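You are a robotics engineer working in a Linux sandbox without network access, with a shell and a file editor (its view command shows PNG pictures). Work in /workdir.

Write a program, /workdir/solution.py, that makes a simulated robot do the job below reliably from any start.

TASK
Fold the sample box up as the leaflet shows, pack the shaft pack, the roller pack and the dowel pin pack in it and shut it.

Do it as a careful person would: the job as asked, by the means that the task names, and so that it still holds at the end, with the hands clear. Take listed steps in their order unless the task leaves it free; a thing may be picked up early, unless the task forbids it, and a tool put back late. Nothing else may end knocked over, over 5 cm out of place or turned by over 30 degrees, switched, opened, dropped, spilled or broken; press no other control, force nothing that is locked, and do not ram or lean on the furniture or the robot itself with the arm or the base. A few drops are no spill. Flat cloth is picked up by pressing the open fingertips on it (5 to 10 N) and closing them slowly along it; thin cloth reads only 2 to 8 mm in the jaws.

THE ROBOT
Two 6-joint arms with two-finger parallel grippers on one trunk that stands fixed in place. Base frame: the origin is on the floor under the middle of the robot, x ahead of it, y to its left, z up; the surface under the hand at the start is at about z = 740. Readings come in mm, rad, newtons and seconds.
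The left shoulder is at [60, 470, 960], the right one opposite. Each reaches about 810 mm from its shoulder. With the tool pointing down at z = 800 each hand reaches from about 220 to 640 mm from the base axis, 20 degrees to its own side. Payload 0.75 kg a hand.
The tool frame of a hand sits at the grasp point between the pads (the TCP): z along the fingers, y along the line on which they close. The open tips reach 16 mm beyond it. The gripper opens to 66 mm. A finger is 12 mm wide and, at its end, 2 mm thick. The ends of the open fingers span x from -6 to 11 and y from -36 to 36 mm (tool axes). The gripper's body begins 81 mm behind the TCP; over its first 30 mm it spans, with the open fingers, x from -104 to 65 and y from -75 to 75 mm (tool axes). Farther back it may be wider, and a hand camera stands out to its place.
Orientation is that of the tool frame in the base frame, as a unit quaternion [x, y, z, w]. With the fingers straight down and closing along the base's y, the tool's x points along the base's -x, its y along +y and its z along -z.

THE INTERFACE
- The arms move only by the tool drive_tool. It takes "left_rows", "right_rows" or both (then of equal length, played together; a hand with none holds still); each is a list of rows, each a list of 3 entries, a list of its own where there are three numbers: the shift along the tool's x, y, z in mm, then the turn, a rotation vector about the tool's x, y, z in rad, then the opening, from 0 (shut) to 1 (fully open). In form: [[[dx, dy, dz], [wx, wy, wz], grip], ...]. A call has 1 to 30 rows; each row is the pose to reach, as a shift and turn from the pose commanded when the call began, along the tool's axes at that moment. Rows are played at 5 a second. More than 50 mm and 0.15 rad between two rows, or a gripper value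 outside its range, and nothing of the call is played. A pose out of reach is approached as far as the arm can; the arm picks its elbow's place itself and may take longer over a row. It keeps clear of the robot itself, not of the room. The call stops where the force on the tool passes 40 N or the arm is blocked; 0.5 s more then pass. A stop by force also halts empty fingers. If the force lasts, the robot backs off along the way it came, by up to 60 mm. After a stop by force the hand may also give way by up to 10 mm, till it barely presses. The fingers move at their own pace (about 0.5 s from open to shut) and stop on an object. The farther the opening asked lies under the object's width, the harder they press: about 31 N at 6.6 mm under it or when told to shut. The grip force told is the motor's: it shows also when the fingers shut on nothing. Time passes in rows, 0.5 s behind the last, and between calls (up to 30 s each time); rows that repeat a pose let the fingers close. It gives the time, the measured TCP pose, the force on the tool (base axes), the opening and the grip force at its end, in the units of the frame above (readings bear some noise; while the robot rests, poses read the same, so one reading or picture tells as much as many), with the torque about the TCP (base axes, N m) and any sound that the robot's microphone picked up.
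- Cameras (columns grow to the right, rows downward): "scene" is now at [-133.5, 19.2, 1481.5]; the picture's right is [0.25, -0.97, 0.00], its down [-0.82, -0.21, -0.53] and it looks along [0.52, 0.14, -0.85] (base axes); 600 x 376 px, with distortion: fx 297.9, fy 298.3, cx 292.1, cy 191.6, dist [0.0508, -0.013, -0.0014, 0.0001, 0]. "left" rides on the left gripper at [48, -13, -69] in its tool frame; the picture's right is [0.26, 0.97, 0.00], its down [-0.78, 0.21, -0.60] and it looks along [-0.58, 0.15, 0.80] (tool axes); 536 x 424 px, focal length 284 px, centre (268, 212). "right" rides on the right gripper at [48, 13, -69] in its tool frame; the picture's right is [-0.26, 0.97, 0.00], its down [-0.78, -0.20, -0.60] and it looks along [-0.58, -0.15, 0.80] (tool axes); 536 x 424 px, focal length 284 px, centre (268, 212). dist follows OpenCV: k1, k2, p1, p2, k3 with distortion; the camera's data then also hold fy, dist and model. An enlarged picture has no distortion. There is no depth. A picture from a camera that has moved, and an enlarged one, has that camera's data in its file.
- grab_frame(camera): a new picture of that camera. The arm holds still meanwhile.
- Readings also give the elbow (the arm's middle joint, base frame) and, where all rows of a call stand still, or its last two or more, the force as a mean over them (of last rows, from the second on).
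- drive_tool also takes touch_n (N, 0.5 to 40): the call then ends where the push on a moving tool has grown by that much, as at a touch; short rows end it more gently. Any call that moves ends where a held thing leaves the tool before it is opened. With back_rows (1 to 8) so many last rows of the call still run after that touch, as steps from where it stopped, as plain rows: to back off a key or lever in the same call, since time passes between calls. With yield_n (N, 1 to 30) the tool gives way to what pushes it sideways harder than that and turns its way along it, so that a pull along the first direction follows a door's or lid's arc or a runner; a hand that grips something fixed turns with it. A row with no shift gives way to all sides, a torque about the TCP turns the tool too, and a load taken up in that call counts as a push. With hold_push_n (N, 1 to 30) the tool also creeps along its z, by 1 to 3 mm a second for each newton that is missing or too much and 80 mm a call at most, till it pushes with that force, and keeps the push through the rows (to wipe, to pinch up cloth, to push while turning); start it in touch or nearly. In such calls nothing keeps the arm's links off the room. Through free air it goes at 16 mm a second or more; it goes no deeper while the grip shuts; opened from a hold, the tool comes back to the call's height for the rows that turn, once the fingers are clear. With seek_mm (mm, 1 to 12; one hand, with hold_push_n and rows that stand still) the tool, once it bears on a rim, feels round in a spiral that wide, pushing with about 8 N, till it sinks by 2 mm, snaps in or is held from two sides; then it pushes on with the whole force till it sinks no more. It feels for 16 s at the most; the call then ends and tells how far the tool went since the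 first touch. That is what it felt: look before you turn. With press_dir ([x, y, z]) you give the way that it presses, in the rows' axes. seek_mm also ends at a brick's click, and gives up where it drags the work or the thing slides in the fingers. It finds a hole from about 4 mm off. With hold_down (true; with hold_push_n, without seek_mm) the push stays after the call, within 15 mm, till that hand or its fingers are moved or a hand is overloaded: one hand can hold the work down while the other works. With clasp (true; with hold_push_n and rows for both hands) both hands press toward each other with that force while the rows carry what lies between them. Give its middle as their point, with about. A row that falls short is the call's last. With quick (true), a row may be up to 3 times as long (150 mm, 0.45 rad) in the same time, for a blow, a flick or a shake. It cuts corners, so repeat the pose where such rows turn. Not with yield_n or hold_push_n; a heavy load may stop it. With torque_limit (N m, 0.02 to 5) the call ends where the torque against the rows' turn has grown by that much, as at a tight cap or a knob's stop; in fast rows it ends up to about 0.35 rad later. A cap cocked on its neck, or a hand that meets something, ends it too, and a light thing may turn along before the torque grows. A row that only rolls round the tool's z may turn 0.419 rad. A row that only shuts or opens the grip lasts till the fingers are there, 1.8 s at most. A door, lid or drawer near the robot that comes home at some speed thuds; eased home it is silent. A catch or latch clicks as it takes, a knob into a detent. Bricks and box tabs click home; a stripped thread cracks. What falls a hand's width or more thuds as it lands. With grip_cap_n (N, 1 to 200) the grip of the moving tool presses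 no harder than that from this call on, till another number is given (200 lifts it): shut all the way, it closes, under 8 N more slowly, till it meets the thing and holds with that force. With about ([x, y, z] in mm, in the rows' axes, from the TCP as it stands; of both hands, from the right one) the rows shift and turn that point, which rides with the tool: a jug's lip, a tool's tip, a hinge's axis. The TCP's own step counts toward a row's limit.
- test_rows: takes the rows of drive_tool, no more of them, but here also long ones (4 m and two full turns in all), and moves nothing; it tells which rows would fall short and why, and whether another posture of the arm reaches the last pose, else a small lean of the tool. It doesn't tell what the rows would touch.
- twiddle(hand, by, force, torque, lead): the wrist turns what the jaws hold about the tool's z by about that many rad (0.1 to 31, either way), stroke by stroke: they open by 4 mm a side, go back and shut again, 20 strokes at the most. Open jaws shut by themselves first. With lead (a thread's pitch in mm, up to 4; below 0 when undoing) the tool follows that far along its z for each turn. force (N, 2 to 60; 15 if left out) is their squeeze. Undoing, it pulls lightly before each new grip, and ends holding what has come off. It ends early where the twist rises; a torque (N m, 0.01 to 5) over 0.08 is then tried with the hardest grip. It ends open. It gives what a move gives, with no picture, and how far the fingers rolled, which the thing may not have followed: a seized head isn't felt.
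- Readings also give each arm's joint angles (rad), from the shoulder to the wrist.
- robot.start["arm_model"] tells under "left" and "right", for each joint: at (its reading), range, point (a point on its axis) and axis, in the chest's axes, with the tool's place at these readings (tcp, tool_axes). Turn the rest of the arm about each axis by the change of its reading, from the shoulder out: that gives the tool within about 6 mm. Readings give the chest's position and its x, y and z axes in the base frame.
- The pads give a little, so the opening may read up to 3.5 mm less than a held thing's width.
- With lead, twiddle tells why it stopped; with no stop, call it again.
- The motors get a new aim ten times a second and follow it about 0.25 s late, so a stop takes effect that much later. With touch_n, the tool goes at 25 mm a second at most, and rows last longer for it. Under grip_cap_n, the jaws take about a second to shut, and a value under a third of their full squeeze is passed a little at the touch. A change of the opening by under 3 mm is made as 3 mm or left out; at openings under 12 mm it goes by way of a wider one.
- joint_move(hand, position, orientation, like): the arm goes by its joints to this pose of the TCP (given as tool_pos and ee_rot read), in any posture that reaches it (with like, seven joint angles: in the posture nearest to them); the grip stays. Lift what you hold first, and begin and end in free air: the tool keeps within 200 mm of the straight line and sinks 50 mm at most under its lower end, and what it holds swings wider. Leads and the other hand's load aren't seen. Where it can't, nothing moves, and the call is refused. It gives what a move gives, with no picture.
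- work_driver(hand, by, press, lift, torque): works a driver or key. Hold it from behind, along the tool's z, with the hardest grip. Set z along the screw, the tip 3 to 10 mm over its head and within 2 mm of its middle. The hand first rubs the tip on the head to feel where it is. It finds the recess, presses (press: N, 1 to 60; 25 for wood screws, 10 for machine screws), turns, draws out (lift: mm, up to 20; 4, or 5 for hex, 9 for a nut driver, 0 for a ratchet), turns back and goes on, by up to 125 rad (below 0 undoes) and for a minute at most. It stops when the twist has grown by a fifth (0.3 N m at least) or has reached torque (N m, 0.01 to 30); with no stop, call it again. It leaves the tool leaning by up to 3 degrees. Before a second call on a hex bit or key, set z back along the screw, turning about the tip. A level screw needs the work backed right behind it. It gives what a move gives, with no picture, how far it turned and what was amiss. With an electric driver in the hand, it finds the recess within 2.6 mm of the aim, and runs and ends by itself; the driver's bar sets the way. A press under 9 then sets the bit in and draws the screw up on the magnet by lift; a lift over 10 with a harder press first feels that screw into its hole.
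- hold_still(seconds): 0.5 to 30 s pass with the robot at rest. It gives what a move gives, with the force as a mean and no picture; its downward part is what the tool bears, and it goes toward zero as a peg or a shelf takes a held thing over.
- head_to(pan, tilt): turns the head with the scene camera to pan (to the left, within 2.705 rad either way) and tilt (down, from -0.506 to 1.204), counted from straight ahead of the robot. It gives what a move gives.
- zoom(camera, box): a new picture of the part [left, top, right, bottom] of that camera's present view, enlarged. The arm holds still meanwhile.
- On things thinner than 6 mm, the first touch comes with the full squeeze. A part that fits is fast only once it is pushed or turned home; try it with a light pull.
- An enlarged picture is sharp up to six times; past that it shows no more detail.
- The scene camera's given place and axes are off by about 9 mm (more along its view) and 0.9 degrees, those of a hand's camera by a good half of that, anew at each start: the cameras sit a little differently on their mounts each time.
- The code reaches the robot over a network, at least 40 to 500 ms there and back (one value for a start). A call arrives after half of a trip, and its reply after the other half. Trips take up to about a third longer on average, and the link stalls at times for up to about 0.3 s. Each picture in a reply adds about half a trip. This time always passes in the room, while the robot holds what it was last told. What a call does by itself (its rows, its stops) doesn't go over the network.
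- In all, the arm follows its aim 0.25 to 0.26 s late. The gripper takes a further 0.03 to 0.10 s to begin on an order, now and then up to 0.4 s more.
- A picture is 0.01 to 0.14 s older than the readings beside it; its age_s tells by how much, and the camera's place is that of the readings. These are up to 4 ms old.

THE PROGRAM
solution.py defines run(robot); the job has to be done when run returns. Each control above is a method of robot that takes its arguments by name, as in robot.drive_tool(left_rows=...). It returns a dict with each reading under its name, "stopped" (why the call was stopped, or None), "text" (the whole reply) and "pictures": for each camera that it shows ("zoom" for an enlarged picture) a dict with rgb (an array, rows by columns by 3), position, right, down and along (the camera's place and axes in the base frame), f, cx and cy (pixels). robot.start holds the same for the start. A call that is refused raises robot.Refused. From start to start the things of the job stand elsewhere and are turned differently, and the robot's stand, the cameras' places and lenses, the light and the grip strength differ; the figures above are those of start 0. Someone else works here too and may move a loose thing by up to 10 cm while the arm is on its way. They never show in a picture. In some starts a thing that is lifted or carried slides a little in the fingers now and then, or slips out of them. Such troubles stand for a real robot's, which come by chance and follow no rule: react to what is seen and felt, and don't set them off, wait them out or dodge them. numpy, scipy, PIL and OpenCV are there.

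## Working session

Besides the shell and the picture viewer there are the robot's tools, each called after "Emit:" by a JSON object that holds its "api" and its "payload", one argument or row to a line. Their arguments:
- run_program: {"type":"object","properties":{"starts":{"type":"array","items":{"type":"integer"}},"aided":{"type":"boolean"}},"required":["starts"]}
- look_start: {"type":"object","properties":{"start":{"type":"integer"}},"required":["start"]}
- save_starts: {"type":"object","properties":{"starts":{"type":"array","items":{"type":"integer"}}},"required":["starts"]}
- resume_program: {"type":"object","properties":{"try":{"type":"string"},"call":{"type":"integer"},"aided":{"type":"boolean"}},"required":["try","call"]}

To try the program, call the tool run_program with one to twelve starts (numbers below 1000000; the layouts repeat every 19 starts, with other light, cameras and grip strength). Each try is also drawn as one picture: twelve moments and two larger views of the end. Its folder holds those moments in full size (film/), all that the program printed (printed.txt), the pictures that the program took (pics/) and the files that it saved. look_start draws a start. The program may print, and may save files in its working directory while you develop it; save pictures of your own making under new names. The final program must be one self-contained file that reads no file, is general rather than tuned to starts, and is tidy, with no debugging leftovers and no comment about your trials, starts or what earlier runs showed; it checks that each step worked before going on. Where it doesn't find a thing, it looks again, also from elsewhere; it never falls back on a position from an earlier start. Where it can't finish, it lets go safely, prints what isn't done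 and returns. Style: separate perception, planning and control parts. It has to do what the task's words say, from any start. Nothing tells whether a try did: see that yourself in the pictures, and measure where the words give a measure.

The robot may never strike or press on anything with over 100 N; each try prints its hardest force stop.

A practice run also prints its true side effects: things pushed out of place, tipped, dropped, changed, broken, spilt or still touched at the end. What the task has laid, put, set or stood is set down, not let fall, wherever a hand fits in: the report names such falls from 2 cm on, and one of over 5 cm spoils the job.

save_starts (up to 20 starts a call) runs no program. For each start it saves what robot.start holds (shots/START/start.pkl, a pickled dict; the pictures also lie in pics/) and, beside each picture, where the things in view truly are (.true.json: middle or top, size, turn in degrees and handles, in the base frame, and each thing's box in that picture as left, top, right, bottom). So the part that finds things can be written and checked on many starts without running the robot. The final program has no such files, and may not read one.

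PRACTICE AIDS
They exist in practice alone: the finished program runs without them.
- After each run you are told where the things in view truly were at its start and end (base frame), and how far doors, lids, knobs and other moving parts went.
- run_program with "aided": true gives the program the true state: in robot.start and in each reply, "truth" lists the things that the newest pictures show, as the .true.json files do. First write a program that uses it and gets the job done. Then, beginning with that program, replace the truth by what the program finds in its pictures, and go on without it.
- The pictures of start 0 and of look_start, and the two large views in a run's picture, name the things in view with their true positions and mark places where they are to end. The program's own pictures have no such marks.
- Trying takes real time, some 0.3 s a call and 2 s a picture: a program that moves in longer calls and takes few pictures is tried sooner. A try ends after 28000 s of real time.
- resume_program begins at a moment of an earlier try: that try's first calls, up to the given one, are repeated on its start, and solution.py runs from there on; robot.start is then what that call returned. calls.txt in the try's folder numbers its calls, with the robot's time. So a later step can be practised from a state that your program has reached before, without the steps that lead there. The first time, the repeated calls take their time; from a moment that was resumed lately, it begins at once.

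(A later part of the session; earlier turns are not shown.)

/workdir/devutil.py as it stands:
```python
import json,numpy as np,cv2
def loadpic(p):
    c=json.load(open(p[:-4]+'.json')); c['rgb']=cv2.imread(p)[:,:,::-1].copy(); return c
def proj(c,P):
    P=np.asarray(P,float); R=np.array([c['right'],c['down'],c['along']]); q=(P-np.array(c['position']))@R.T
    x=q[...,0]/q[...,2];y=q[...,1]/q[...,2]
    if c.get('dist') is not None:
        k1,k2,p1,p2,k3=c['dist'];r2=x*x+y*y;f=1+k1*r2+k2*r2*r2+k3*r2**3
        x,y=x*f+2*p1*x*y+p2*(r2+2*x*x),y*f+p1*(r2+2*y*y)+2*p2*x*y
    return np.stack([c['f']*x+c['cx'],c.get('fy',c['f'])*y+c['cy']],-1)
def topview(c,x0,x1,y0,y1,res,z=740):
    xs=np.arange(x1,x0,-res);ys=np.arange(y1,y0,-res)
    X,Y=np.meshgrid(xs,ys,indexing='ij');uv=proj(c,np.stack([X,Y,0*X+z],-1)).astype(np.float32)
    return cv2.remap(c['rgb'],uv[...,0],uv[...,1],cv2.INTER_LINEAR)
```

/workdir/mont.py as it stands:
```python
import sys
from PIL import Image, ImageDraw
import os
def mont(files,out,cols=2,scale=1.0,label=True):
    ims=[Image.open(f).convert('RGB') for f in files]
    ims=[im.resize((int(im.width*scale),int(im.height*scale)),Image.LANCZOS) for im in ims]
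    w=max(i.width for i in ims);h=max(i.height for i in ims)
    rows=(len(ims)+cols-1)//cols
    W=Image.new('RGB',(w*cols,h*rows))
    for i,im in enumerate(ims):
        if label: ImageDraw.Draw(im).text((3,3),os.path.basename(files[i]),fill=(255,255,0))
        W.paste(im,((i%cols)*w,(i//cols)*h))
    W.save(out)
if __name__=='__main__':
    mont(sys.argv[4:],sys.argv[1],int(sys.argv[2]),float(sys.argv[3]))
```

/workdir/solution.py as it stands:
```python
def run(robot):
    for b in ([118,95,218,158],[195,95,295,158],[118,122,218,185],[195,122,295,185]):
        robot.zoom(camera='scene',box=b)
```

View /tmp/a.png

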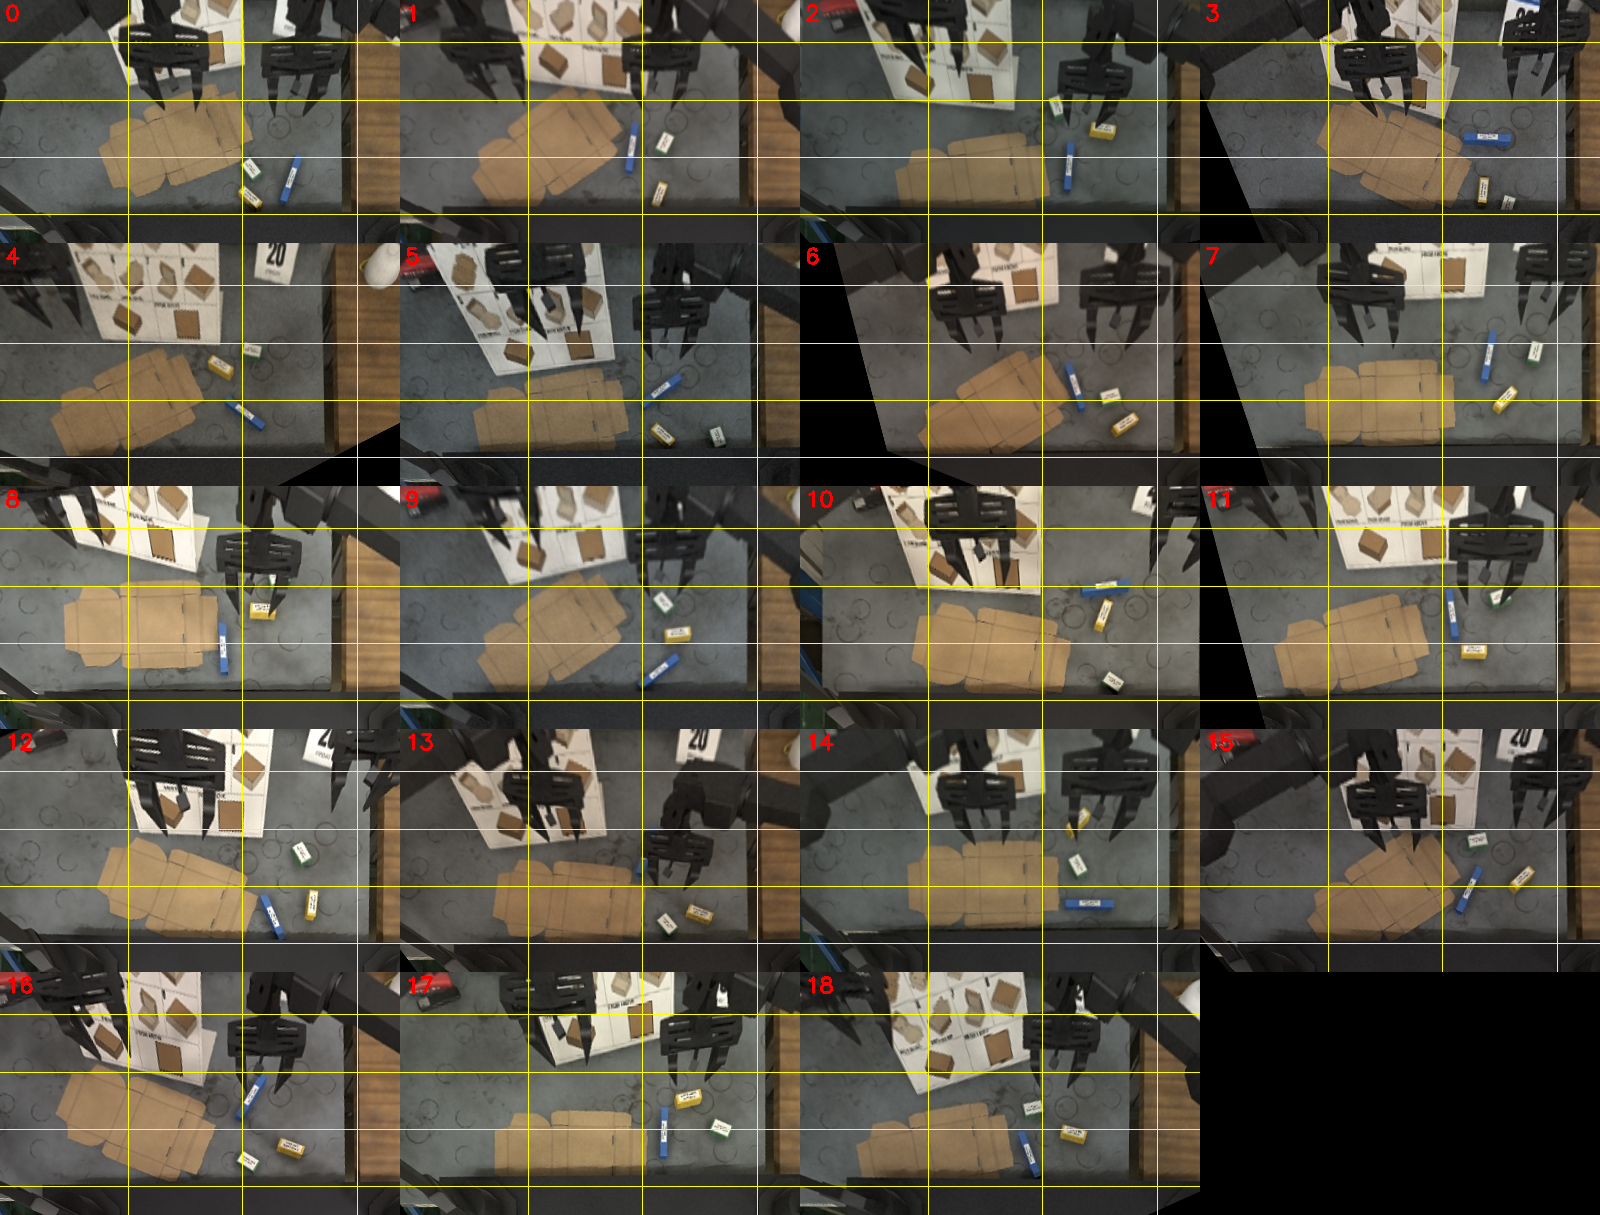

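```bash
cd /workdir; python3 - <<'E'
from devutil import *
# rectify into box frame using truth
c0=np.array([452.,286.]);yaw=np.arctan2(452-443,596-286)
print(np.degrees(yaw))
res=0.33
us=np.arange(170,-170,-res);vs=np.arange(350,-215,-res)
U,V=np.meshgrid(us,vs,indexing='ij')
X=c0[0]+U*np.cos(yaw)-V*np.sin(yaw);Y=c0[1]+U*np.sin(yaw)+V*np.cos(yaw)
acc=np.zeros(U.shape+(3,));w=np.zeros(U.shape)
for i in range(1,5):
    c=loadpic(f'runs/004_start8/pics/00{i}_zoom.png')
    uv=proj(c,np.stack([X,Y,0*X+743],-1)).astype(np.float32)
    m=(uv[...,0]>1)&(uv[...,0]<598)&(uv[...,1]>1)&(uv[...,1]<c['rgb'].shape[0]-2)
    acc+=cv2.remap(c['rgb'],uv[...,0],uv[...,1],cv2.INTER_CUBIC)*m[...,None];w+=m
im=(acc/np.maximum(w,1)[...,None]).astype(np.uint8)
cv2.imwrite('blank_rect.png',im[:,:,::-1])
cv2.imwrite('/tmp/a.png',im[:,:,::-1]);print(im.shape)
E
```

```text
1.6629587413422697
(1031, 1713, 3)
```

View /tmp/a.png

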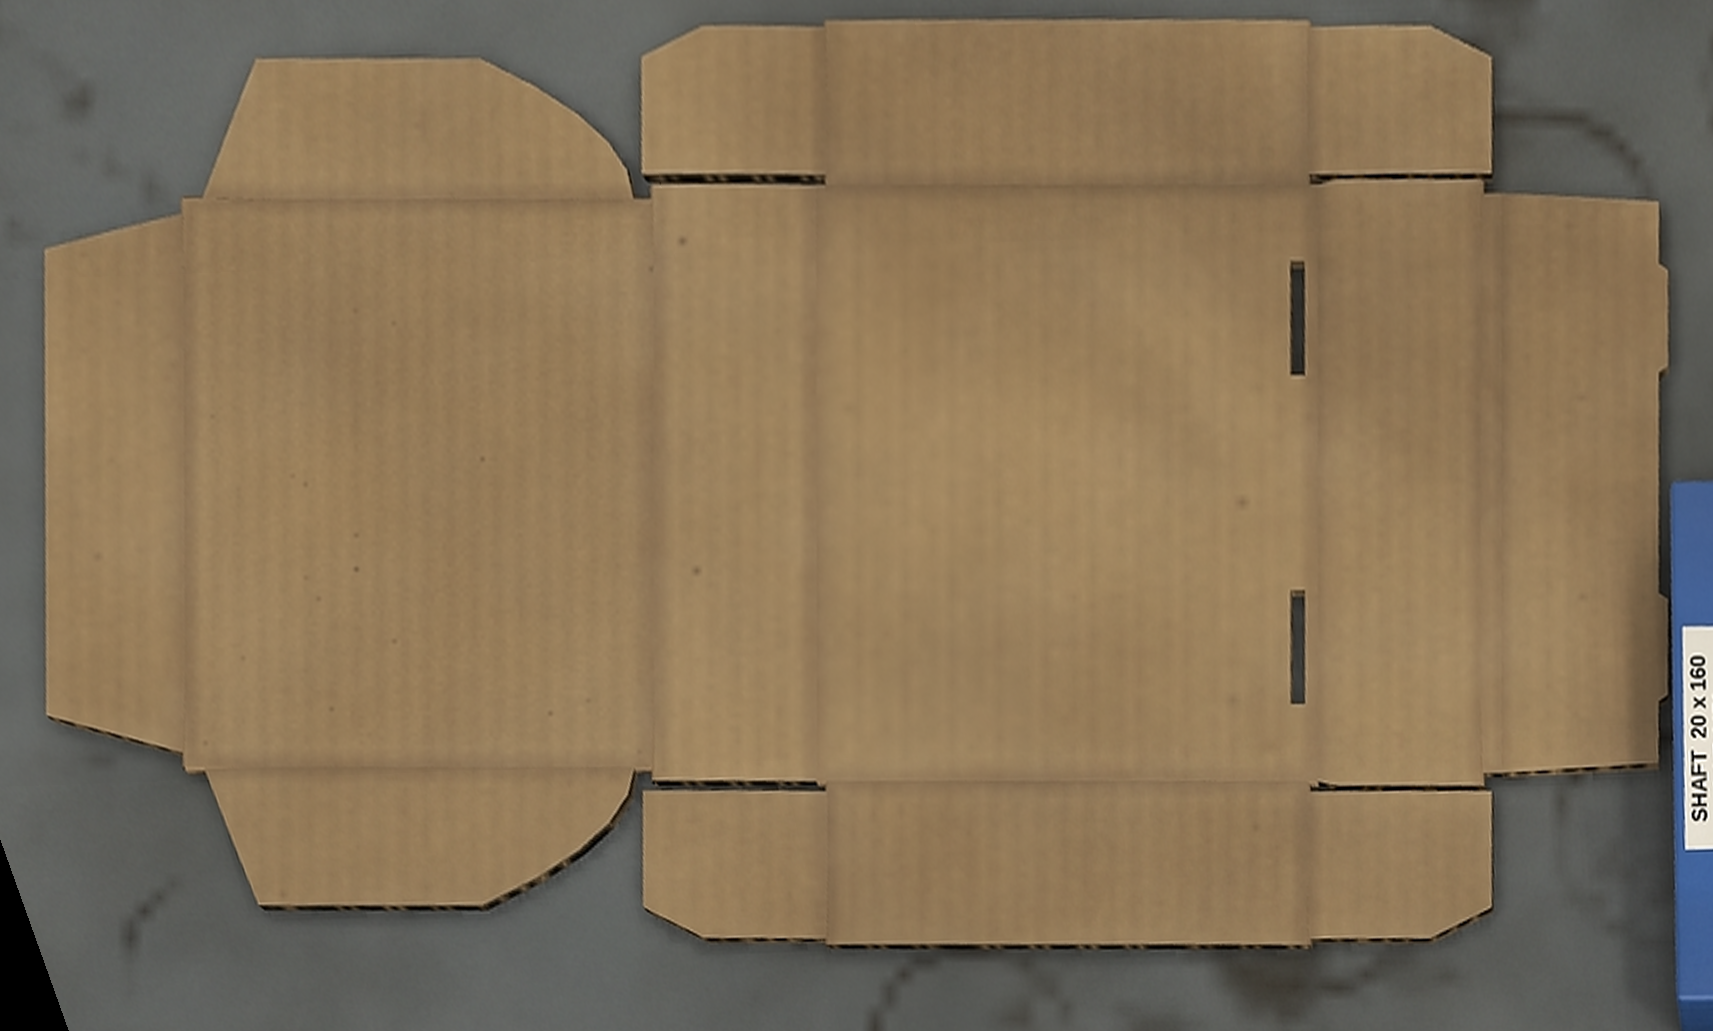

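```bash
cd /workdir
mkdir -p src; cat > src/base.py <<'E'
import math
import numpy as np
import cv2
from scipy.spatial.transform import Rotation

TABLE = 740.0
TIP = 16.0
HANDS = ("left", "right")
UP = np.array([0.0, 0.0, 1.0])


def unit(v):
    v = np.asarray(v, float)
    return v / np.linalg.norm(v)


def pose(rotation=None, position=(0, 0, 0)):
    T = np.eye(4)
    if rotation is not None:
        T[:3, :3] = rotation
    T[:3, 3] = position
    return T


def inv(T):
    return pose(T[:3, :3].T, -T[:3, :3].T @ T[:3, 3])


def apply(T, points):
    return np.asarray(points, float) @ T[:3, :3].T + T[:3, 3]


def rot(vector):
    return cv2.Rodrigues(np.asarray(vector, float))[0]


def rotvec(R):
    return Rotation.from_matrix(R).as_rotvec()


def turn(axis, degrees, about=(0, 0, 0)):
    R = rot(unit(axis) * math.radians(degrees))
    about = np.asarray(about, float)
    return pose(R, about - R @ about)


def shift(*vector):
    return pose(None, np.ravel(vector))


def blend(A, B, t):
    R = A[:3, :3] @ rot(t * rotvec(A[:3, :3].T @ B[:3, :3]))
    return pose(R, (1 - t) * A[:3, 3] + t * B[:3, 3])


def gap(A, B):
    return np.linalg.norm(A[:3, 3] - B[:3, 3]), np.linalg.norm(rotvec(A[:3, :3].T @ B[:3, :3]))


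def heading(degrees):
    return np.array([math.cos(math.radians(degrees)), math.sin(math.radians(degrees)), 0.0])


def aim(azimuth, tilt, roll=0.0):
    """Tool axes: fingers lean by tilt from straight down toward azimuth; roll 0 has the camera underneath."""
    d = heading(azimuth)
    s, c = math.sin(math.radians(tilt)), math.cos(math.radians(tilt))
    z, x = d * s - UP * c, -d * c - UP * s
    return np.column_stack([x, np.cross(z, x), z]) @ rot([0, 0, math.radians(roll)])


def tool_at(point, R, tool_point=(0, 0, TIP)):
    return pose(R, np.asarray(point, float) - R @ np.asarray(tool_point, float))


SHOULDER = {"left": np.array([60.0, 470.0, 960.0]), "right": np.array([60.0, -470.0, 960.0])}
UPPER, FORE, WRIST, CRANK = 305.94, 300.0, 199.8, math.atan2(60, 300)
LIMITS = np.array([[-3.054, 3.054], [-1.815, 1.2217], [0.035, 3.106], [-3.054, 3.054], [-1.832, 2.199], [-3.054, 3.054]])
E
python3 - <<'E'
import sys,pickle;sys.path.insert(0,'src')
from base import *
for s in (0,4):
  st=pickle.load(open(f'shots/{s}/start.pkl','rb'))
  for h in HANDS:
    m=st['arm_model'][h]
    # express at zero joints
    T=np.eye(4);pts=[];axs=[]
    at=m['at']
    P=[np.array(p) for p in m['point']];A=[np.array(a) for a in m['axis']]
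    tool=pose(np.array(m['tool_axes']).T,m['tcp'])
    for j in range(7):
        if j==2: continue
        M=turn(A[j],-np.degrees(at[j]),P[j])
        for k in range(j+1,7):
            P[k]=apply(M,P[k]);A[k]=M[:3,:3]@A[k]
        tool=M@tool
    print(h,np.round(P,1).tolist(),np.round(A,3).tolist(),np.round(tool,2).tolist())
E
```

```text
left [[60.0, 470.0, -48.0], [60.0, 470.0, 0.0], [60.0, 470.0, 0.0], [119.5, 470.0, 300.0], [119.5, 470.0, 500.1], [119.4, 470.0, 600.1], [119.4, 470.0, 704.9]] [[0.0, 0.0, -1.0], [-0.0, 1.0, 0.0], [0.0, 0.0, 0.0], [-0.0, 1.0, -0.0], [0.0, 0.0, -1.0], [-0.0, 1.0, -0.0], [0.0, -0.0, -1.0]] [[1.0, 0.0, -0.0, 119.31], [-0.0, 1.0, 0.0, 469.94], [0.0, -0.0, 1.0, 799.89], [0.0, 0.0, 0.0, 1.0]]
right [[60.0, -470.0, -48.1], [60.0, -470.0, 0.0], [60.0, -470.0, 0.0], [119.5, -470.1, 300.0], [119.5, -470.0, 500.0], [119.4, -469.9, 600.0], [119.5, -470.0, 704.7]] [[0.0, 0.0, 1.0], [0.0, 1.0, 0.0], [0.0, 0.0, 0.0], [0.0, 1.0, 0.0], [-0.0, 0.0, 1.0], [0.0, 1.0, -0.0], [-0.0, 0.0, 1.0]] [[1.0, -0.0, -0.0, 119.34], [0.0, 1.0, 0.0, -469.95], [0.0, -0.0, 1.0, 799.75], [0.0, 0.0, 0.0, 1.0]]
left [[60.0, 470.0, -48.0], [60.0, 470.0, 0.0], [60.0, 470.0, 0.0], [119.5, 470.0, 300.1], [119.5, 470.0, 500.1], [119.5, 470.0, 600.0], [119.5, 470.0, 704.8]] [[0.0, 0.0, -1.0], [0.0, 1.0, 0.0], [0.0, 0.0, 0.0], [0.0, 1.0, 0.0], [0.0, -0.0, -1.0], [-0.0, 1.0, -0.0], [0.0, -0.0, -1.0]] [[1.0, 0.0, -0.0, 119.45], [-0.0, 1.0, 0.0, 470.03], [0.0, -0.0, 1.0, 799.77], [0.0, 0.0, 0.0, 1.0]]
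right [[60.0, -470.0, -48.1], [60.0, -470.0, 0.0], [60.0, -470.0, 0.0], [119.5, -470.0, 300.0], [119.5, -470.0, 500.1], [119.5, -470.0, 600.1], [119.5, -470.0, 704.9]] [[0.0, 0.0, 1.0], [0.0, 1.0, 0.0], [0.0, 0.0, 0.0], [0.0, 1.0, 0.0], [-0.0, 0.0, 1.0], [0.0, 1.0, -0.0], [-0.0, -0.0, 1.0]] [[1.0, -0.0, -0.0, 119.47], [0.0, 1.0, -0.0, -470.04], [0.0, -0.0, 1.0, 799.79], [0.0, 0.0, 0.0, 1.0]]
```

```bash
cd /workdir; cat >> src/base.py <<'E'
SIDE = {"left": -1.0, "right": 1.0}
X_AXIS, Y_AXIS = np.array([1.0, 0.0, 0.0]), np.array([0.0, 1.0, 0.0])


def joints_for(hand, T):
    """Elbow-up joint angles for a tool pose, or None where the wrist is out of reach."""
    w = T[:3, 3] - WRIST * T[:3, 2] - SHOULDER[hand]
    r, d = math.hypot(w[0], w[1]), np.linalg.norm(w)
    if not 80 < d < UPPER + FORE - 0.5:
        return None
    waist = math.atan2(w[1], w[0])
    upper = math.atan2(r, w[2]) - math.acos((UPPER ** 2 + d * d - FORE ** 2) / (2 * UPPER * d))
    fore = math.atan2(r, w[2]) + math.acos((FORE ** 2 + d * d - UPPER ** 2) / (2 * FORE * d))
    M = (rot(UP * waist) @ rot(Y_AXIS * fore)).T @ T[:3, :3]
    pitch = math.acos(np.clip(M[2, 2], -1, 1))
    roll, twist = math.atan2(M[1, 2], M[0, 2]), math.atan2(M[2, 1], -M[2, 0])
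    s = SIDE[hand]
    return np.array([s * waist, upper - CRANK, fore - upper + CRANK, s * roll, pitch, s * twist])


def forward(hand, q):
    s = SIDE[hand]
    R = rot(UP * s * q[0]) @ rot(Y_AXIS * q[1])
    elbow = SHOULDER[hand] + R @ np.array([59.5, 0, 300.0])
    R = R @ rot(Y_AXIS * q[2])
    wrist = elbow + R[:, 2] * FORE
    R = R @ rot(UP * s * q[3]) @ rot(Y_AXIS * q[4]) @ rot(UP * s * q[5])
    return pose(R, wrist + R[:, 2] * WRIST), elbow, wrist


def margin(hand, T):
    """Smallest distance of any joint from its end (rad); negative where the pose can't be had."""
    q = joints_for(hand, T)
    if q is None:
        return -1.0
    return float(min((q - LIMITS[:, 0]).min(), (LIMITS[:, 1] - q).min(), q[2] - CRANK - 0.15))
E
cat > src/motion0.py <<'E'
import pickle, time
LOG=[]
class Arms:
    def __init__(self, robot):
        self.robot=robot
        self.meas={};self.cmd={};self.grip={};self.force={};self.width={};self.q={}
        self.read(robot.start)
        for h in HANDS:
            self.cmd[h]=self.meas[h].copy(); self.grip[h]=1.0 if self.width[h]>60 else self.width[h]/66 if self.width[h]>5 else 0.0
        self.n=0
    def read(self,r):
        self.last=r
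        for h in HANDS:
            if h+'_tool_pos' in r:
                self.meas[h]=pose(Rotation.from_quat(r[h+'_ee_rot']).as_matrix(),r[h+'_tool_pos'])
                self.force[h]=np.array(r.get(h+'_mean force',r[h+'_ft_force']));self.width[h]=r[h+'_width']
                self.q[h]=np.array(r[h+'_joint angles'])[[0,1,3,4,5,6]]
    def call(self,name,**kw):
        r=getattr(self.robot,name)(**kw); self.n+=1
        if name not in('zoom','grab_frame','test_rows'): self.read(r)
        return r
    def show(self,tag,hands):
        for h in hands:
            d=self.meas[h][:3,3]-self.cmd[h][:3,3];a=np.degrees(rotvec(self.meas[h][:3,:3]@self.cmd[h][:3,:3].T))
            print(f"#{self.n} {tag} {h[0]} t={self.last['clock']} tip={np.round(apply(self.meas[h],[0,0,TIP]),1)} d={np.round(d,1)} a={np.round(a,1)} F={np.round(self.force[h],1)} w={self.width[h]} {self.last['stopped'] or ''} {self.last.get('sound','')}")
    def jump(self,hand,T,like=None):
        q=joints_for(hand,T)
        r=self.call('joint_move',hand=hand,position=T[:3,3].tolist(),orientation=Rotation.from_matrix(T[:3,:3]).as_quat().tolist(),like=np.insert(q,2,0).tolist())
        self.cmd[hand]=T.copy(); self.show('jump',[hand])
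        return r
    def go(self,left=None,right=None,step=30,spin=0.14,tag='',hold=0,**kw):
        paths={h:(p if isinstance(p,list) else [p]) for h,p in (('left',left),('right',right)) if p is not None}
        n=max(len(p) for p in paths.values())
        cur={h:(self.cmd[h],self.grip[h]) for h in paths};rows={h:[] for h in paths}
        for i in range(n):
            nxt={}
            for h,p in paths.items():
                e=p[min(i,len(p)-1)]
                T,g=e if isinstance(e,tuple) else (e,None)
                nxt[h]=(cur[h][0] if T is None else T,cur[h][1] if g is None else g)
                if margin(h,nxt[h][0])<0: print('  out of reach',h,tag,i,joints_for(h,nxt[h][0]))
            k=max(max(math.ceil(gap(cur[h][0],nxt[h][0])[0]/step-1e-6),math.ceil(gap(cur[h][0],nxt[h][0])[1]/spin-1e-6),1) for h in paths)
            for h in paths:
                for j in range(1,k+1): rows[h].append((blend(cur[h][0],nxt[h][0],j/k),cur[h][1]+(nxt[h][1]-cur[h][1])*j/k))
            cur=nxt
        for h in paths: rows[h]+=[rows[h][-1]]*hold
        N=len(rows[h])
        for a in range(0,N,30):
            args={}
            for h in paths:
                args[h+'_rows']=[]
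                for T,g in rows[h][a:a+30]:
                    D=inv(self.cmd[h])@T
                    args[h+'_rows'].append([D[:3,3].tolist(),rotvec(D[:3,:3]).tolist(),float(np.clip(g,0,1))])
            r=self.call('drive_tool',**args,**kw)
            for h in paths:
                self.cmd[h],self.grip[h]=rows[h][min(a+29,N-1)]
            self.show(tag,list(paths))
            if r['stopped']:
                print(r['text'][:300])
                for h in paths: self.cmd[h]=self.meas[h].copy()
                break
        return r
    def truth(self,r):
        return {t['name'].replace('sample box ',''):t for t in r.get('truth',[])}
    def angles(self,r,tag=''):
        t=self.truth(r); b=t.get('sample box',{})
        print(f'  #{self.n} TRUTH',tag,b.get('centre'),b.get('yaw'),b.get('tilt'),{k:v['now'] for k,v in t.items() if 'now' in v and abs(v['now'])>0.5})
        return t
    def view(self,centre,radius,tag=''):
        c=self.robot.start['pictures'].get('scene') if not hasattr(self,'scene') else self.scene
        if c is None: c=self.scene=self.call('grab_frame',camera='scene')['pictures']['scene']
        q=np.array([c['right'],c['down'],c['along']])@(np.asarray(centre)-c['position'])
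        x,y,s=c['f']*q[0]/q[2]+c['cx'],c['f']*q[1]/q[2]+c['cy'],c['f']*radius/q[2]
        r=self.call('zoom',camera='scene',box=[max(0,int(x-s)),max(0,int(y-s*0.627)),min(600,int(x+s)),min(376,int(y+s*0.627))])
        return self.angles(r,tag)
    def snap(self,hand,tag=''):
        return self.angles(self.call('grab_frame',camera=hand),tag)
def true_box(t):
    b=t['sample box']
    yaw=b['yaw']
    return pose(rot(UP*math.radians(yaw)),[b['centre'][0],b['centre'][1],TABLE])
np.set_printoptions(suppress=True,linewidth=200)
E
cat > exp.py <<'E'
def run(robot):
    A=Arms(robot); t=A.truth(robot.start); B=true_box(t); yaw=t['sample box']['yaw']
    P=lambda u,v,z: apply(B,[u,v,z])
    RL=aim(-50,20); RR=aim(yaw+10,40)
    A.jump('left',tool_at(P(10,30,120),RL)); A.go(left=[(None,0)]*2,right=[(None,0)]*2)
    A.jump('right',tool_at(P(-170,0,100),RR))
    A.snap('left');A.snap('right');A.view(B[:3,3],250)
    A.go(left=tool_at(P(10,30,30),RL),right=tool_at(P(-170,0,30),RR),hold=2)
    for z in (20,10,5,0,-5,-10,-15):
        A.go(left=tool_at(P(10,30,z),RL),right=tool_at(P(-170,0,max(z,-5)),RR),hold=2,tag=f'z{z}')
    A.snap('right')
    for u in (-160,-152,-146,-140):
        A.go(right=tool_at(P(u,0,-5),RR),hold=2,step=4,tag=f'u{u}'); A.snap('right')
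    for a in (0,10,20,35,50,70,90,110):
        r=44 if a<30 else 40
        A.go(right=tool_at(P(-96.5-r*math.cos(math.radians(a)),0,1.5+r*math.sin(math.radians(a))),RR),hold=1,step=4,tag=f'a{a}'); A.snap('right')
    A.view(B[:3,3],250)
    A.go(right=tool_at(P(-170,0,60),RR),hold=1); A.view(B[:3,3],250)
    A.call('hold_still',seconds=20);A.view(B[:3,3],250)
E
cat src/base.py src/motion0.py exp.py > solution.py
```

```text
(no output)
```

Emit:
{"api": "run_program", "payload": {
  "starts": [15],
  "aided": true
}}

```text
start 15: the program ran to its end; ended at 52 s after 44 calls; force stops 0; side effects: none; picture: runs/005_start15/film.png
truly, at the start (base frame, mm): sample box middle [407.0, 132.0, 741.0], turned 33.0 degrees; shaft pack middle [382.0, -106.0, 752.0], turned -26.0 degrees; sample box inside top [406.0, 133.0, 743.0], turned 33.0 degrees; roller pack middle [418.0, -284.0, 754.0], turned 133.0 degrees; dowel pin pack middle [551.0, -136.0, 750.0], turned -80.0 degrees; sample box left side middle [304.0, 64.0, 741.0], turned to 0.0 degrees (shut 90.0, open 0.0); sample box left back ear middle [246.0, 155.0, 741.0], turned to 0.0 degrees (shut 90.0, open 0.0); sample box left front ear middle [363.0, -26.0, 741.0], turned to -0.0 degrees (shut 90.0, open 0.0); sample box back wall middle [348.0, 222.0, 741.0], turned to -0.0 degrees (shut 90.0, open 0.0); sample box front wall middle [466.0, 41.0, 741.0], turned to -0.0 degrees (shut 90.0, open 0.0); sample box wall top middle [483.0, 16.0, 741.0], turned to -0.0 degrees (shut 90.0, open 0.0); sample box inner wall middle [499.0, -9.0, 741.0], turned to -0.0 degrees (shut 90.0, open 0.0); sample box right side middle [511.0, 199.0, 741.0], turned to 0.0 degrees (shut 90.0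, open 0.0); sample box left lid wing middle [196.0, 250.0, 741.0], turned to 0.0 degrees (shut 90.0, open 0.0); sample box lid middle [292.0, 309.0, 741.0], turned to 0.0 degrees (shut 90.0, open 0.0); sample box right back ear middle [452.0, 289.0, 741.0], turned to 0.0 degrees (shut 90.0, open 0.0)
truly, at the end (base frame, mm): sample box middle [407.0, 132.0, 741.0], turned 33.0 degrees; shaft pack middle [382.0, -106.0, 752.0], turned -26.0 degrees; sample box inside top [406.0, 133.0, 743.0], turned 33.0 degrees; roller pack middle [418.0, -284.0, 754.0], turned 133.0 degrees; dowel pin pack middle [551.0, -136.0, 750.0], turned -80.0 degrees; sample box back wall middle [348.0, 222.0, 741.0], turned to -0.0 degrees (shut 90.0, open 0.0); sample box right side middle [511.0, 199.0, 741.0], turned to 0.0 degrees (shut 90.0, open 0.0); sample box left side middle [304.0, 64.0, 741.0], turned to 0.0 degrees (shut 90.0, open 0.0); sample box right back ear middle [452.0, 289.0, 741.0], turned to 0.0 degrees (shut 90.0, open 0.0); sample box front wall middle [466.0, 41.0, 741.0], turned to -0.0 degrees (shut 90.0, open 0.0); sample box left back ear middle [246.0, 155.0, 741.0], turned to 0.0 degrees (shut 90.0, open 0.0); sample box left front ear middle [363.0, -26.0, 741.0], turned to -0.0 degrees (shut 90.0, open 0.0); sample box lid middle [292.0, 309.0, 741.0], turned to 0.0 degrees (shut 90.0, open 0.0); sample box wall top middle [483.0, 16.0, 741.0], turned to -0.0 degrees (shut 90.0, open 0.0); sample box right front ear middle [569.0, 108.0, 741.0], turned to -0.0 degrees (shut 90.0, open 0.0); sample box inner wall middle [499.0, -9.0, 741.0], turned to -0.0 degrees (shut 90.0, open 0.0)
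truly, parts that move: sample box left side turns from 90 (shut) to 0 (open) degrees: 0 at the start, 0 to 0 on the way, 0 at the end; sample box left back ear turns from 90 (shut) to 0 (open) degrees: 0 at the start, 0 to 0 on the way, 0 at the end; sample box left front ear turns from 90 (shut) to 0 (open) degrees: -0 at the start, -0 to -0 on the way, -0 at the end; sample box back wall turns from 90 (shut) to 0 (open) degrees: -0 at the start, -0 to -0 on the way, -0 at the end; sample box front wall turns from 90 (shut) to 0 (open) degrees: -0 at the start, -0 to -0 on the way, -0 at the end; sample box wall top turns from 90 (shut) to 0 (open) degrees: -0 at the start, -0 to -0 on the way, -0 at the end; sample box inner wall turns from 90 (shut) to 0 (open) degrees: -0 at the start, -0 to -0 on the way, -0 at the end; sample box right side turns from 90 (shut) to 0 (open) degrees: 0 at the start, 0 to 0 on the way, 0 at the end
7.5] d=[-1.4  1.7 27.6] a=[ 0.5  0.4 -0.2] F=[-0.3 -0.2  4.2] w=0.0  
#13 z-10 r t=11.1 tip=[264.8  37.4 800.9] d=[ 0.4 -1.9 65.9] a=[-0.4  0.  -0.1] F=[-0.2  2.2  3.3] w=0.0  
#14 z-15 l t=12.3 tip=[397.  164.8 751.3] d=[-1.9  2.  26.4] a=[ 0.6  0.5 -0.2] F=[-1.4  0.6  3.5] w=0.0  
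#14 z-15 r t=12.3 tip=[264.8  37.4 800.9] d=[ 0.4 -1.9 65.9] a=[-0.4  0.  -0.1] F=[-0.1  1.9  3.6] w=0.0  
  #15 TRUTH  [407.0, 132.0, 741.0] 33.0 0 {}
#16 u-160 r t=13.9 tip=[269.8  38.5 794.9] d=[-3.  -6.1 60. ] a=[-1.2  0.2 -0. ] F=[-2.6 -8.4  2.9] w=0.0  
  #17 TRUTH  [407.0, 132.0, 741.0] 33.0 0 {}
#18 u-152 r t=15.4 tip=[276.8  42.9 795.7] d=[-2.7 -6.1 60.8] a=[-1.2  0.2 -0. ] F=[-2.7 -8.6  3. ] w=0.0  
  #19 TRUTH  [407.0, 132.0, 741.0] 33.0 0 {}
#20 u-146 r t=16.9 tip=[281.7  46.1 794.6] d=[-2.8 -6.1 59.8] a=[-1.3  0.3 -0.1] F=[-2.9 -7.8  2.7] w=0.0  
  #21 TRUTH  [407.0, 132.0, 741.0] 33.0 0 {}
#22 u-140 r t=18.3 tip=[287.   49.8 795.7] d=[-2.6 -5.7 60.8] a=[-1.2  0.2  0.1] F=[-2.9 -8.6  3.2] w=0.0  
  #23 TRUTH  [407.0, 132.0, 741.0] 33.0 0 {}
#24 a0 r t=19.5 tip=[285.7  48.6 794.1] d=[-3.3 -6.6 52.8] a=[-1.6  0.6  0.1] F=[-1.4 -2.6 -2.4] w=0.0  
  #25 TRUTH  [407.0, 132.0, 741.0] 33.0 0 {}
#26 a10 r t=20.8 tip=[285.1  46.7 793.1] d=[-4.4 -8.6 44.4] a=[-2.5  0.9  0.1] F=[-0.6 -0.9 -6.4] w=0.0  
  #27 TRUTH  [407.0, 132.0, 741.0] 33.0 0 {}
#28 a20 r t=22.0 tip=[285.8  47.5 798.6] d=[-5.4 -8.9 42.5] a=[-2.6  0.8  0.1] F=[ 0.  -0.4 -5.5] w=0.0  
  #29 TRUTH  [407.0, 132.0, 741.0] 33.0 0 {}
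#30 a35 r t=23.5 tip=[294.7  54.2 809.2] d=[-3.7 -6.9 45.1] a=[-2.4  0.8  0.1] F=[-0.7 -1.5 -4.4] w=0.0  
  #31 TRUTH  [407.0, 132.0, 741.0] 33.0 0 {}
#32 a50 r t=24.9 tip=[300.2  57.3 815.6] d=[-4.1 -7.6 43.9] a=[-2.6  0.9  0.2] F=[-0.4 -1.5 -5.4] w=0.0  
  #33 TRUTH  [407.0, 132.0, 741.0] 33.0 0 {}
#34 a70 r t=26.6 tip=[309.5  64.8 827.9] d=[-4.9 -6.8 49.2] a=[-1.8  0.7  0.2] F=[-2.3 -4.5 -1.9] w=0.0  
  #35 TRUTH  [407.0, 132.0, 741.0] 33.0 0 {}
#36 a90 r t=28.2 tip=[323.3  75.5 839.9] d=[-2.6 -3.7 58.5] a=[-1.   0.4  0.2] F=[ -4.1 -11.1   1.3] w=0.0  
  #37 TRUTH  [407.0, 132.0, 741.0] 33.0 0 {}
#38 a110 r t=29.9 tip=[335.   82.5 837.5] d=[-2.4 -4.2 58.6] a=[-1.   0.4  0.1] F=[ -4.1 -10.5   1.5] w=0.0  
  #39 TRUTH  [407.0, 132.0, 741.0] 33.0 0 {}
  #40 TRUTH  [407.0, 132.0, 741.0] 33.0 0 {}
#41  r t=31.4 tip=[263.7  36.8 849.6] d=[-0.6 -2.2 49.8] a=[-1.7  0.5  0. ] F=[ 3.1 10.2 -4.3] w=0.0  
  #42 TRUTH  [407.0, 132.0, 741.0] 33.0 0 {}
  #44 TRUTH  [407.0, 132.0, 741.0] 33.0 0 {}
```

```bash
cd /workdir; head -20 runs/005_start15/printed.txt; python3 -c "
import pickle;s=pickle.load(open('shots/15/start.pkl','rb'));print(s['left_tool_pos'],s['right_tool_pos'])"
```

```text
#1 jump l t=1.8 tip=[395.6 164.8 846.7] d=[ -3.    1.8 -13.1] a=[ 1.4  1.5 -0. ] F=[ 7.2 -7.4 -2.7] w=65.9  
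#2  l t=3.1 tip=[395.6 164.8 846.7] d=[ -3.1   1.8 -13.1] a=[1.3 1.4 0. ] F=[ 5.6 -4.9 -3.8] w=0.0  
#2  r t=3.1 tip=[ 393.2 -228.5  972.3] d=[-0.3 -0.2  0. ] a=[-0.1  0.1  0. ] F=[-1.4 -1.1 -0.7] w=0.0  
#3 jump r t=5.0 tip=[264.4  37.9 836.5] d=[-0.1 -1.4 -3.5] a=[-0.3  0.1 -0.6] F=[-0.3  1.7  3.9] w=0.0  
  #4 TRUTH  [407.0, 132.0, 741.0] 33.0 0 {}
  #5 TRUTH  [407.0, 132.0, 741.0] 33.0 0 {}
  #6 TRUTH  [407.0, 132.0, 741.0] 33.0 0 {}
#7  l t=6.1 tip=[399.5 161.9 797.4] d=[ 0.6 -0.9 27.5] a=[0.6 0.4 0. ] F=[ 1.  -1.3  3. ] w=0.0  
#7  r t=6.1 tip=[264.7  37.4 800.8] d=[ 0.3 -1.9 30.8] a=[-0.3  0.1 -0.1] F=[-1.4  2.5  2.8] w=0.0  
#8 z20 l t=6.9 tip=[398.9 162.3 787.3] d=[-0.  -0.5 27.4] a=[ 0.6  0.4 -0. ] F=[ 1.5 -1.3  3.1] w=0.0  
#8 z20 r t=6.9 tip=[264.8  37.5 800.9] d=[ 0.4 -1.8 40.9] a=[-0.4  0.  -0.1] F=[1.  2.5 4.7] w=0.0  
#9 z10 l t=7.7 tip=[398.3 162.7 777.5] d=[-0.6  0.  27.6] a=[ 0.4  0.2 -0.1] F=[ 1.7 -1.8  4. ] w=0.0  
#9 z10 r t=7.7 tip=[264.8  37.5 800.9] d=[ 0.4 -1.8 50.9] a=[-0.4  0.  -0.1] F=[0.2 1.7 2.5] w=0.0  
#10 z5 l t=8.4 tip=[398.4 162.8 772.9] d=[-0.5  0.1 28. ] a=[ 0.4  0.4 -0.2] F=[ 1.3 -2.   3.5] w=0.0  
#10 z5 r t=8.4 tip=[264.8  37.5 800.9] d=[ 0.4 -1.8 55.9] a=[-0.4  0.  -0.1] F=[-0.5  2.2  3.3] w=0.0  
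#11 z0 l t=9.2 tip=[397.9 164.1 768.6] d=[-1.   1.4 28.7] a=[ 0.3  0.3 -0.1] F=[ 1.2 -1.9  4.3] w=0.0  
#11 z0 r t=9.2 tip=[264.8  37.5 800.9] d=[ 0.4 -1.8 60.9] a=[-0.4  0.  -0.1] F=[-0.1  2.1  3.8] w=0.0  
#12 z-5 l t=10.0 tip=[397.8 164.3 762.9] d=[-1.1  1.6 28. ] a=[ 0.5  0.3 -0.1] F=[ 0.9 -1.   3.6] w=0.0  
#12 z-5 r t=10.0 tip=[264.8  37.4 800.9] d=[ 0.4 -1.9 65.9] a=[-0.4  0.  -0.1] F=[-1.1  2.8  2.5] w=0.0  
#13 z-10 l t=11.1 tip=[397.5 164.4 757.5] d=[-1.4  1.7 27.6] a=[ 0.5  0.4 -0.2] F=[-0.3 -0.2  4.2] w=0.0  
[340.2, 91.8, 989.2] [393.7, -228.1, 988.3]
```

View /workdir/runs/005_start15/film/06_26s.png

```text
The path /workdir/runs/005_start15/film/06_26s.png does not exist. Please provide a valid path.
```

```bash
cd /workdir; ls runs/005_start15/film; cat > exp.py <<'E'
def run(robot):
    A=Arms(robot); t=A.truth(robot.start); B=true_box(t); yaw=t['sample box']['yaw']
    P=lambda u,v,z: apply(B,[u,v,z])
    RL=aim(-50,20); RR=aim(yaw+10,40)
    A.jump('left',tool_at(P(10,30,120),RL)); A.go(left=[(None,0)]*2,right=[(None,0)]*2)
    A.jump('right',tool_at(P(-170,0,100),RR))
    r=A.go(left=tool_at(P(10,30,30),RL),right=tool_at(P(-170,0,30),RR),hold=2)
    print([ (k,v) for k,v in r.items() if not k.startswith(('left_','right_','text','truth'))]); print(r['text'][:400])
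    A.jump('left',tool_at([300,400,1000],aim(0,0)))
    A.jump('right',tool_at([350,-100,900],aim(50,20)))
    out=[]
    for y in (0,-150):
      for az,tilt,roll in ((55,0,0),(55,20,0),(55,40,0),(55,55,0),(90,40,0),(90,55,0),(90,55,90),(0,20,0),(0,40,0),(0,0,0),(90,0,0),(180,0,0),(150,30,0)):
        ok=[]
        for x in range(140,460,20):
            T=tool_at([x,y,742],aim(az,tilt,roll))
            if margin('right',T)<0: ok.append('-');continue
            D=inv(A.cmd['right'])@T
            s=robot.test_rows(right_rows=[[D[:3,3].tolist(),rotvec(D[:3,:3]).tolist(),0]])['text']
            ok.append('x' if 'short' in s else 'O')
            if 'short' in s and len(out)<3: out.append(s)
            last=s
        print(y,az,tilt,roll,''.join(ok))
    print(out,last)
E
cat src/base.py src/motion0.py exp.py > solution.py
```

```text
00_0s.png
01_5s.png
02_5s.png
03_11s.png
04_17s.png
05_17s.png
06_22s.png
07_22s.png
08_28s.png
09_52s.png
10_52s.png
11_52s.png
```

Emit:
{"api": "run_program", "payload": {
  "starts": [15],
  "aided": true
}}

```text
start 15: the program ran to its end; ended at 30 s after 384 calls; force stops 0; side effects: none; picture: runs/006_start15/film.png
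truly, at the start (base frame, mm): sample box middle [407.0, 132.0, 741.0], turned 33.0 degrees; shaft pack middle [382.0, -106.0, 752.0], turned -26.0 degrees; sample box inside top [406.0, 133.0, 743.0], turned 33.0 degrees; roller pack middle [418.0, -284.0, 754.0], turned 133.0 degrees; dowel pin pack middle [551.0, -136.0, 750.0], turned -80.0 degrees; sample box left side middle [304.0, 64.0, 741.0], turned to 0.0 degrees (shut 90.0, open 0.0); sample box left back ear middle [246.0, 155.0, 741.0], turned to 0.0 degrees (shut 90.0, open 0.0); sample box left front ear middle [363.0, -26.0, 741.0], turned to -0.0 degrees (shut 90.0, open 0.0); sample box back wall middle [348.0, 222.0, 741.0], turned to -0.0 degrees (shut 90.0, open 0.0); sample box front wall middle [466.0, 41.0, 741.0], turned to -0.0 degrees (shut 90.0, open 0.0); sample box wall top middle [483.0, 16.0, 741.0], turned to -0.0 degrees (shut 90.0, open 0.0); sample box inner wall middle [499.0, -9.0, 741.0], turned to -0.0 degrees (shut 90.0, open 0.0); sample box right side middle [511.0, 199.0, 741.0], turned to 0.0 degrees (shut 90.0, open 0.0); sample box left lid wing middle [196.0, 250.0, 741.0], turned to 0.0 degrees (shut 90.0, open 0.0); sample box lid middle [292.0, 309.0, 741.0], turned to 0.0 degrees (shut 90.0, open 0.0); sample box right back ear middle [452.0, 289.0, 741.0], turned to 0.0 degrees (shut 90.0, open 0.0)
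truly, at the end (base frame, mm): sample box middle [407.0, 132.0, 741.0], turned 33.0 degrees; shaft pack middle [382.0, -106.0, 752.0], turned -26.0 degrees; sample box inside top [406.0, 133.0, 743.0], turned 33.0 degrees; roller pack middle [418.0, -284.0, 754.0], turned 133.0 degrees; dowel pin pack middle [551.0, -136.0, 750.0], turned -80.0 degrees; sample box left front ear middle [363.0, -26.0, 741.0], turned to -0.0 degrees (shut 90.0, open 0.0); sample box left side middle [304.0, 64.0, 741.0], turned to 0.0 degrees (shut 90.0, open 0.0); sample box inner wall middle [499.0, -9.0, 741.0], turned to -0.0 degrees (shut 90.0, open 0.0); sample box wall top middle [483.0, 16.0, 741.0], turned to -0.0 degrees (shut 90.0, open 0.0); sample box front wall middle [466.0, 41.0, 741.0], turned to -0.0 degrees (shut 90.0, open 0.0); sample box lid flap middle [239.0, 391.0, 741.0], turned to 0.0 degrees (shut 90.0, open 0.0); sample box right lid wing middle [385.0, 373.0, 741.0], turned to 0.0 degrees (shut 90.0, open 0.0); sample box lid middle [292.0, 309.0, 741.0], turned to 0.0 degrees (shut 90.0, open 0.0); sample box left back ear middle [246.0, 155.0, 741.0], turned to 0.0 degrees (shut 90.0, open 0.0); sample box left lid wing middle [196.0, 250.0, 741.0], turned to 0.0 degrees (shut 90.0, open 0.0); sample box back wall middle [348.0, 222.0, 741.0], turned to -0.0 degrees (shut 90.0, open 0.0)
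truly, parts that move: sample box left side turns from 90 (shut) to 0 (open) degrees: 0 at the start, 0 to 0 on the way, 0 at the end; sample box left back ear turns from 90 (shut) to 0 (open) degrees: 0 at the start, 0 to 0 on the way, 0 at the end; sample box left front ear turns from 90 (shut) to 0 (open) degrees: -0 at the start, -0 to -0 on the way, -0 at the end; sample box back wall turns from 90 (shut) to 0 (open) degrees: -0 at the start, -0 to -0 on the way, -0 at the end; sample box front wall turns from 90 (shut) to 0 (open) degrees: -0 at the start, -0 to -0 on the way, -0 at the end; sample box wall top turns from 90 (shut) to 0 (open) degrees: -0 at the start, -0 to -0 on the way, -0 at the end; sample box inner wall turns from 90 (shut) to 0 (open) degrees: -0 at the start, -0 to -0 on the way, -0 at the end; sample box right side turns from 90 (shut) to 0 (open) degrees: 0 at the start, 0 to 0 on the way, 0 at the end
.3] a=[ 0.7  0.2 -0. ] F=[ 2.4 -1.   2.7] w=0.0  
#4  r t=5.9 tip=[264.8  37.7 800.8] d=[ 0.4 -1.7 30.8] a=[-0.1 -0.  -0.1] F=[0.2 2.2 2.7] w=0.0  
[('stopped', None), ('clock', 5.9), ('right hand out of reach, approached as far as the arm can', "row 2 (row 2: the arm would meet the robot's body; short by 10.0 mm and 0.0 rad)"), ("left joints allow a turn about the tool's z of", [2.793, -3.316]), ("right joints allow a turn about the tool's z of", [1.222, -0.524]), ('chest position', [0.4, -0.1, 959.9]), ('chest axes', [[1.0, 0.0, 0.0], [0.0, 1.0, 0.0], [0.0, 0.0, 1.0]]), ('head pan, tilt', [-0.08, 0.716]), ('pictures', {})]
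clock: 5.9
left_tool_pos: [395.5, 166.7, 812.3]
left_ee_rot: [0.417, 0.893, -0.069, 0.153]
left_ft_force: [2.4, -1.0, 2.7]
left_ft_torque: [0.16, 0.12, -0.03]
left_width: 0.0
left_grasp_force: 18.1
left_joint angles: [0.712, 0.408, 0.0, 1.941, 0.112, 0.463, -0.253]
left_elbow: [190.8, 355.9, 1212.0]
right_tool_pos: [257.3, 30.7, 813.1]
right_ee_rot: [-0.344, 0.875, 0.124, 0.318]
right_ft_force: [0
#5 jump l t=7.8 tip=[301.3 398.7 995.7] d=[ 1.4 -1.3 -4.3] a=[-0.1  0.3 -0.3] F=[ 6.3 -1.9  0.4] w=0.0  
#6 jump r t=9.8 tip=[ 349.  -100.9  886.3] d=[ -0.8  -0.5 -13.5] a=[-1.3  0.9 -0.2] F=[ 5.9  8.7 -2.6] w=0.0  
0 55 0 0 xxxxxxOOOOOOOOO-
0 55 20 0 xxxxxxxOOOOOOOOO
0 55 40 0 xxxxxxxxOxxxxxOO
0 55 55 0 xxxxxxxxxx-----x
0 90 40 0 xxxxxxOOOOOOOOOO
0 90 55 0 xxxxxxOOOOOOOOOO
0 90 55 90 xxxxxxOOOOOOOOOO
0 0 20 0 xxxxxxxOOOOOOOOO
0 0 40 0 xxxxxxxxOOOOOOOO
0 0 0 0 xxxxxOOOOOOOOOO-
0 90 0 0 xxxxxxOOOOOOOOO-
0 180 0 0 xxxxOOOOOOOOOOO-
0 150 30 0 xxxOOOOOOOOOO---
-150 55 0 0 xxxxxxOOOOOOOOOO
-150 55 20 0 xxxxxxxOOOOOOOOO
-150 55 40 0 ----------xxxOOO
-150 55 55 0 xxx----------xxx
-150 90 40 0 --xxxxOOOOOOOOOO
-150 90 55 0 xxx----OOOOOOOOO
-150 90 55 90 xxxxxxOOOOOOOOOO
-150 0 20 0 xxxxxxxOOOOOOOOO
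-150 0 40 0 xxxxxxxxxOOOOOOO
-150 0 0 0 xxxxxOOOOOOOOOOO
-150 90 0 0 xxxxxxOOOOOOOOOO
-150 180 0 0 xxxxOOOOOOOOOOOO
-150 150 30 0 xxxOOOOOOOOOOOOO
["right hand would fall short: row 1 (row 1: the arm would meet the robot's body; short by 95.0 mm and 0.105 rad; no clear posture reaches the last pose from here)", "right hand would fall short: row 1 (row 1: the arm would meet the robot's body; short by 75.0 mm and 0.087 rad; no clear posture reaches the last pose from here)", "right hand would fall short: row 1 (row 1: the arm would meet the robot's body; short by 59.0 mm and 0.07 rad; no clear posture reaches the last pose from here)"] every row is in reach
```

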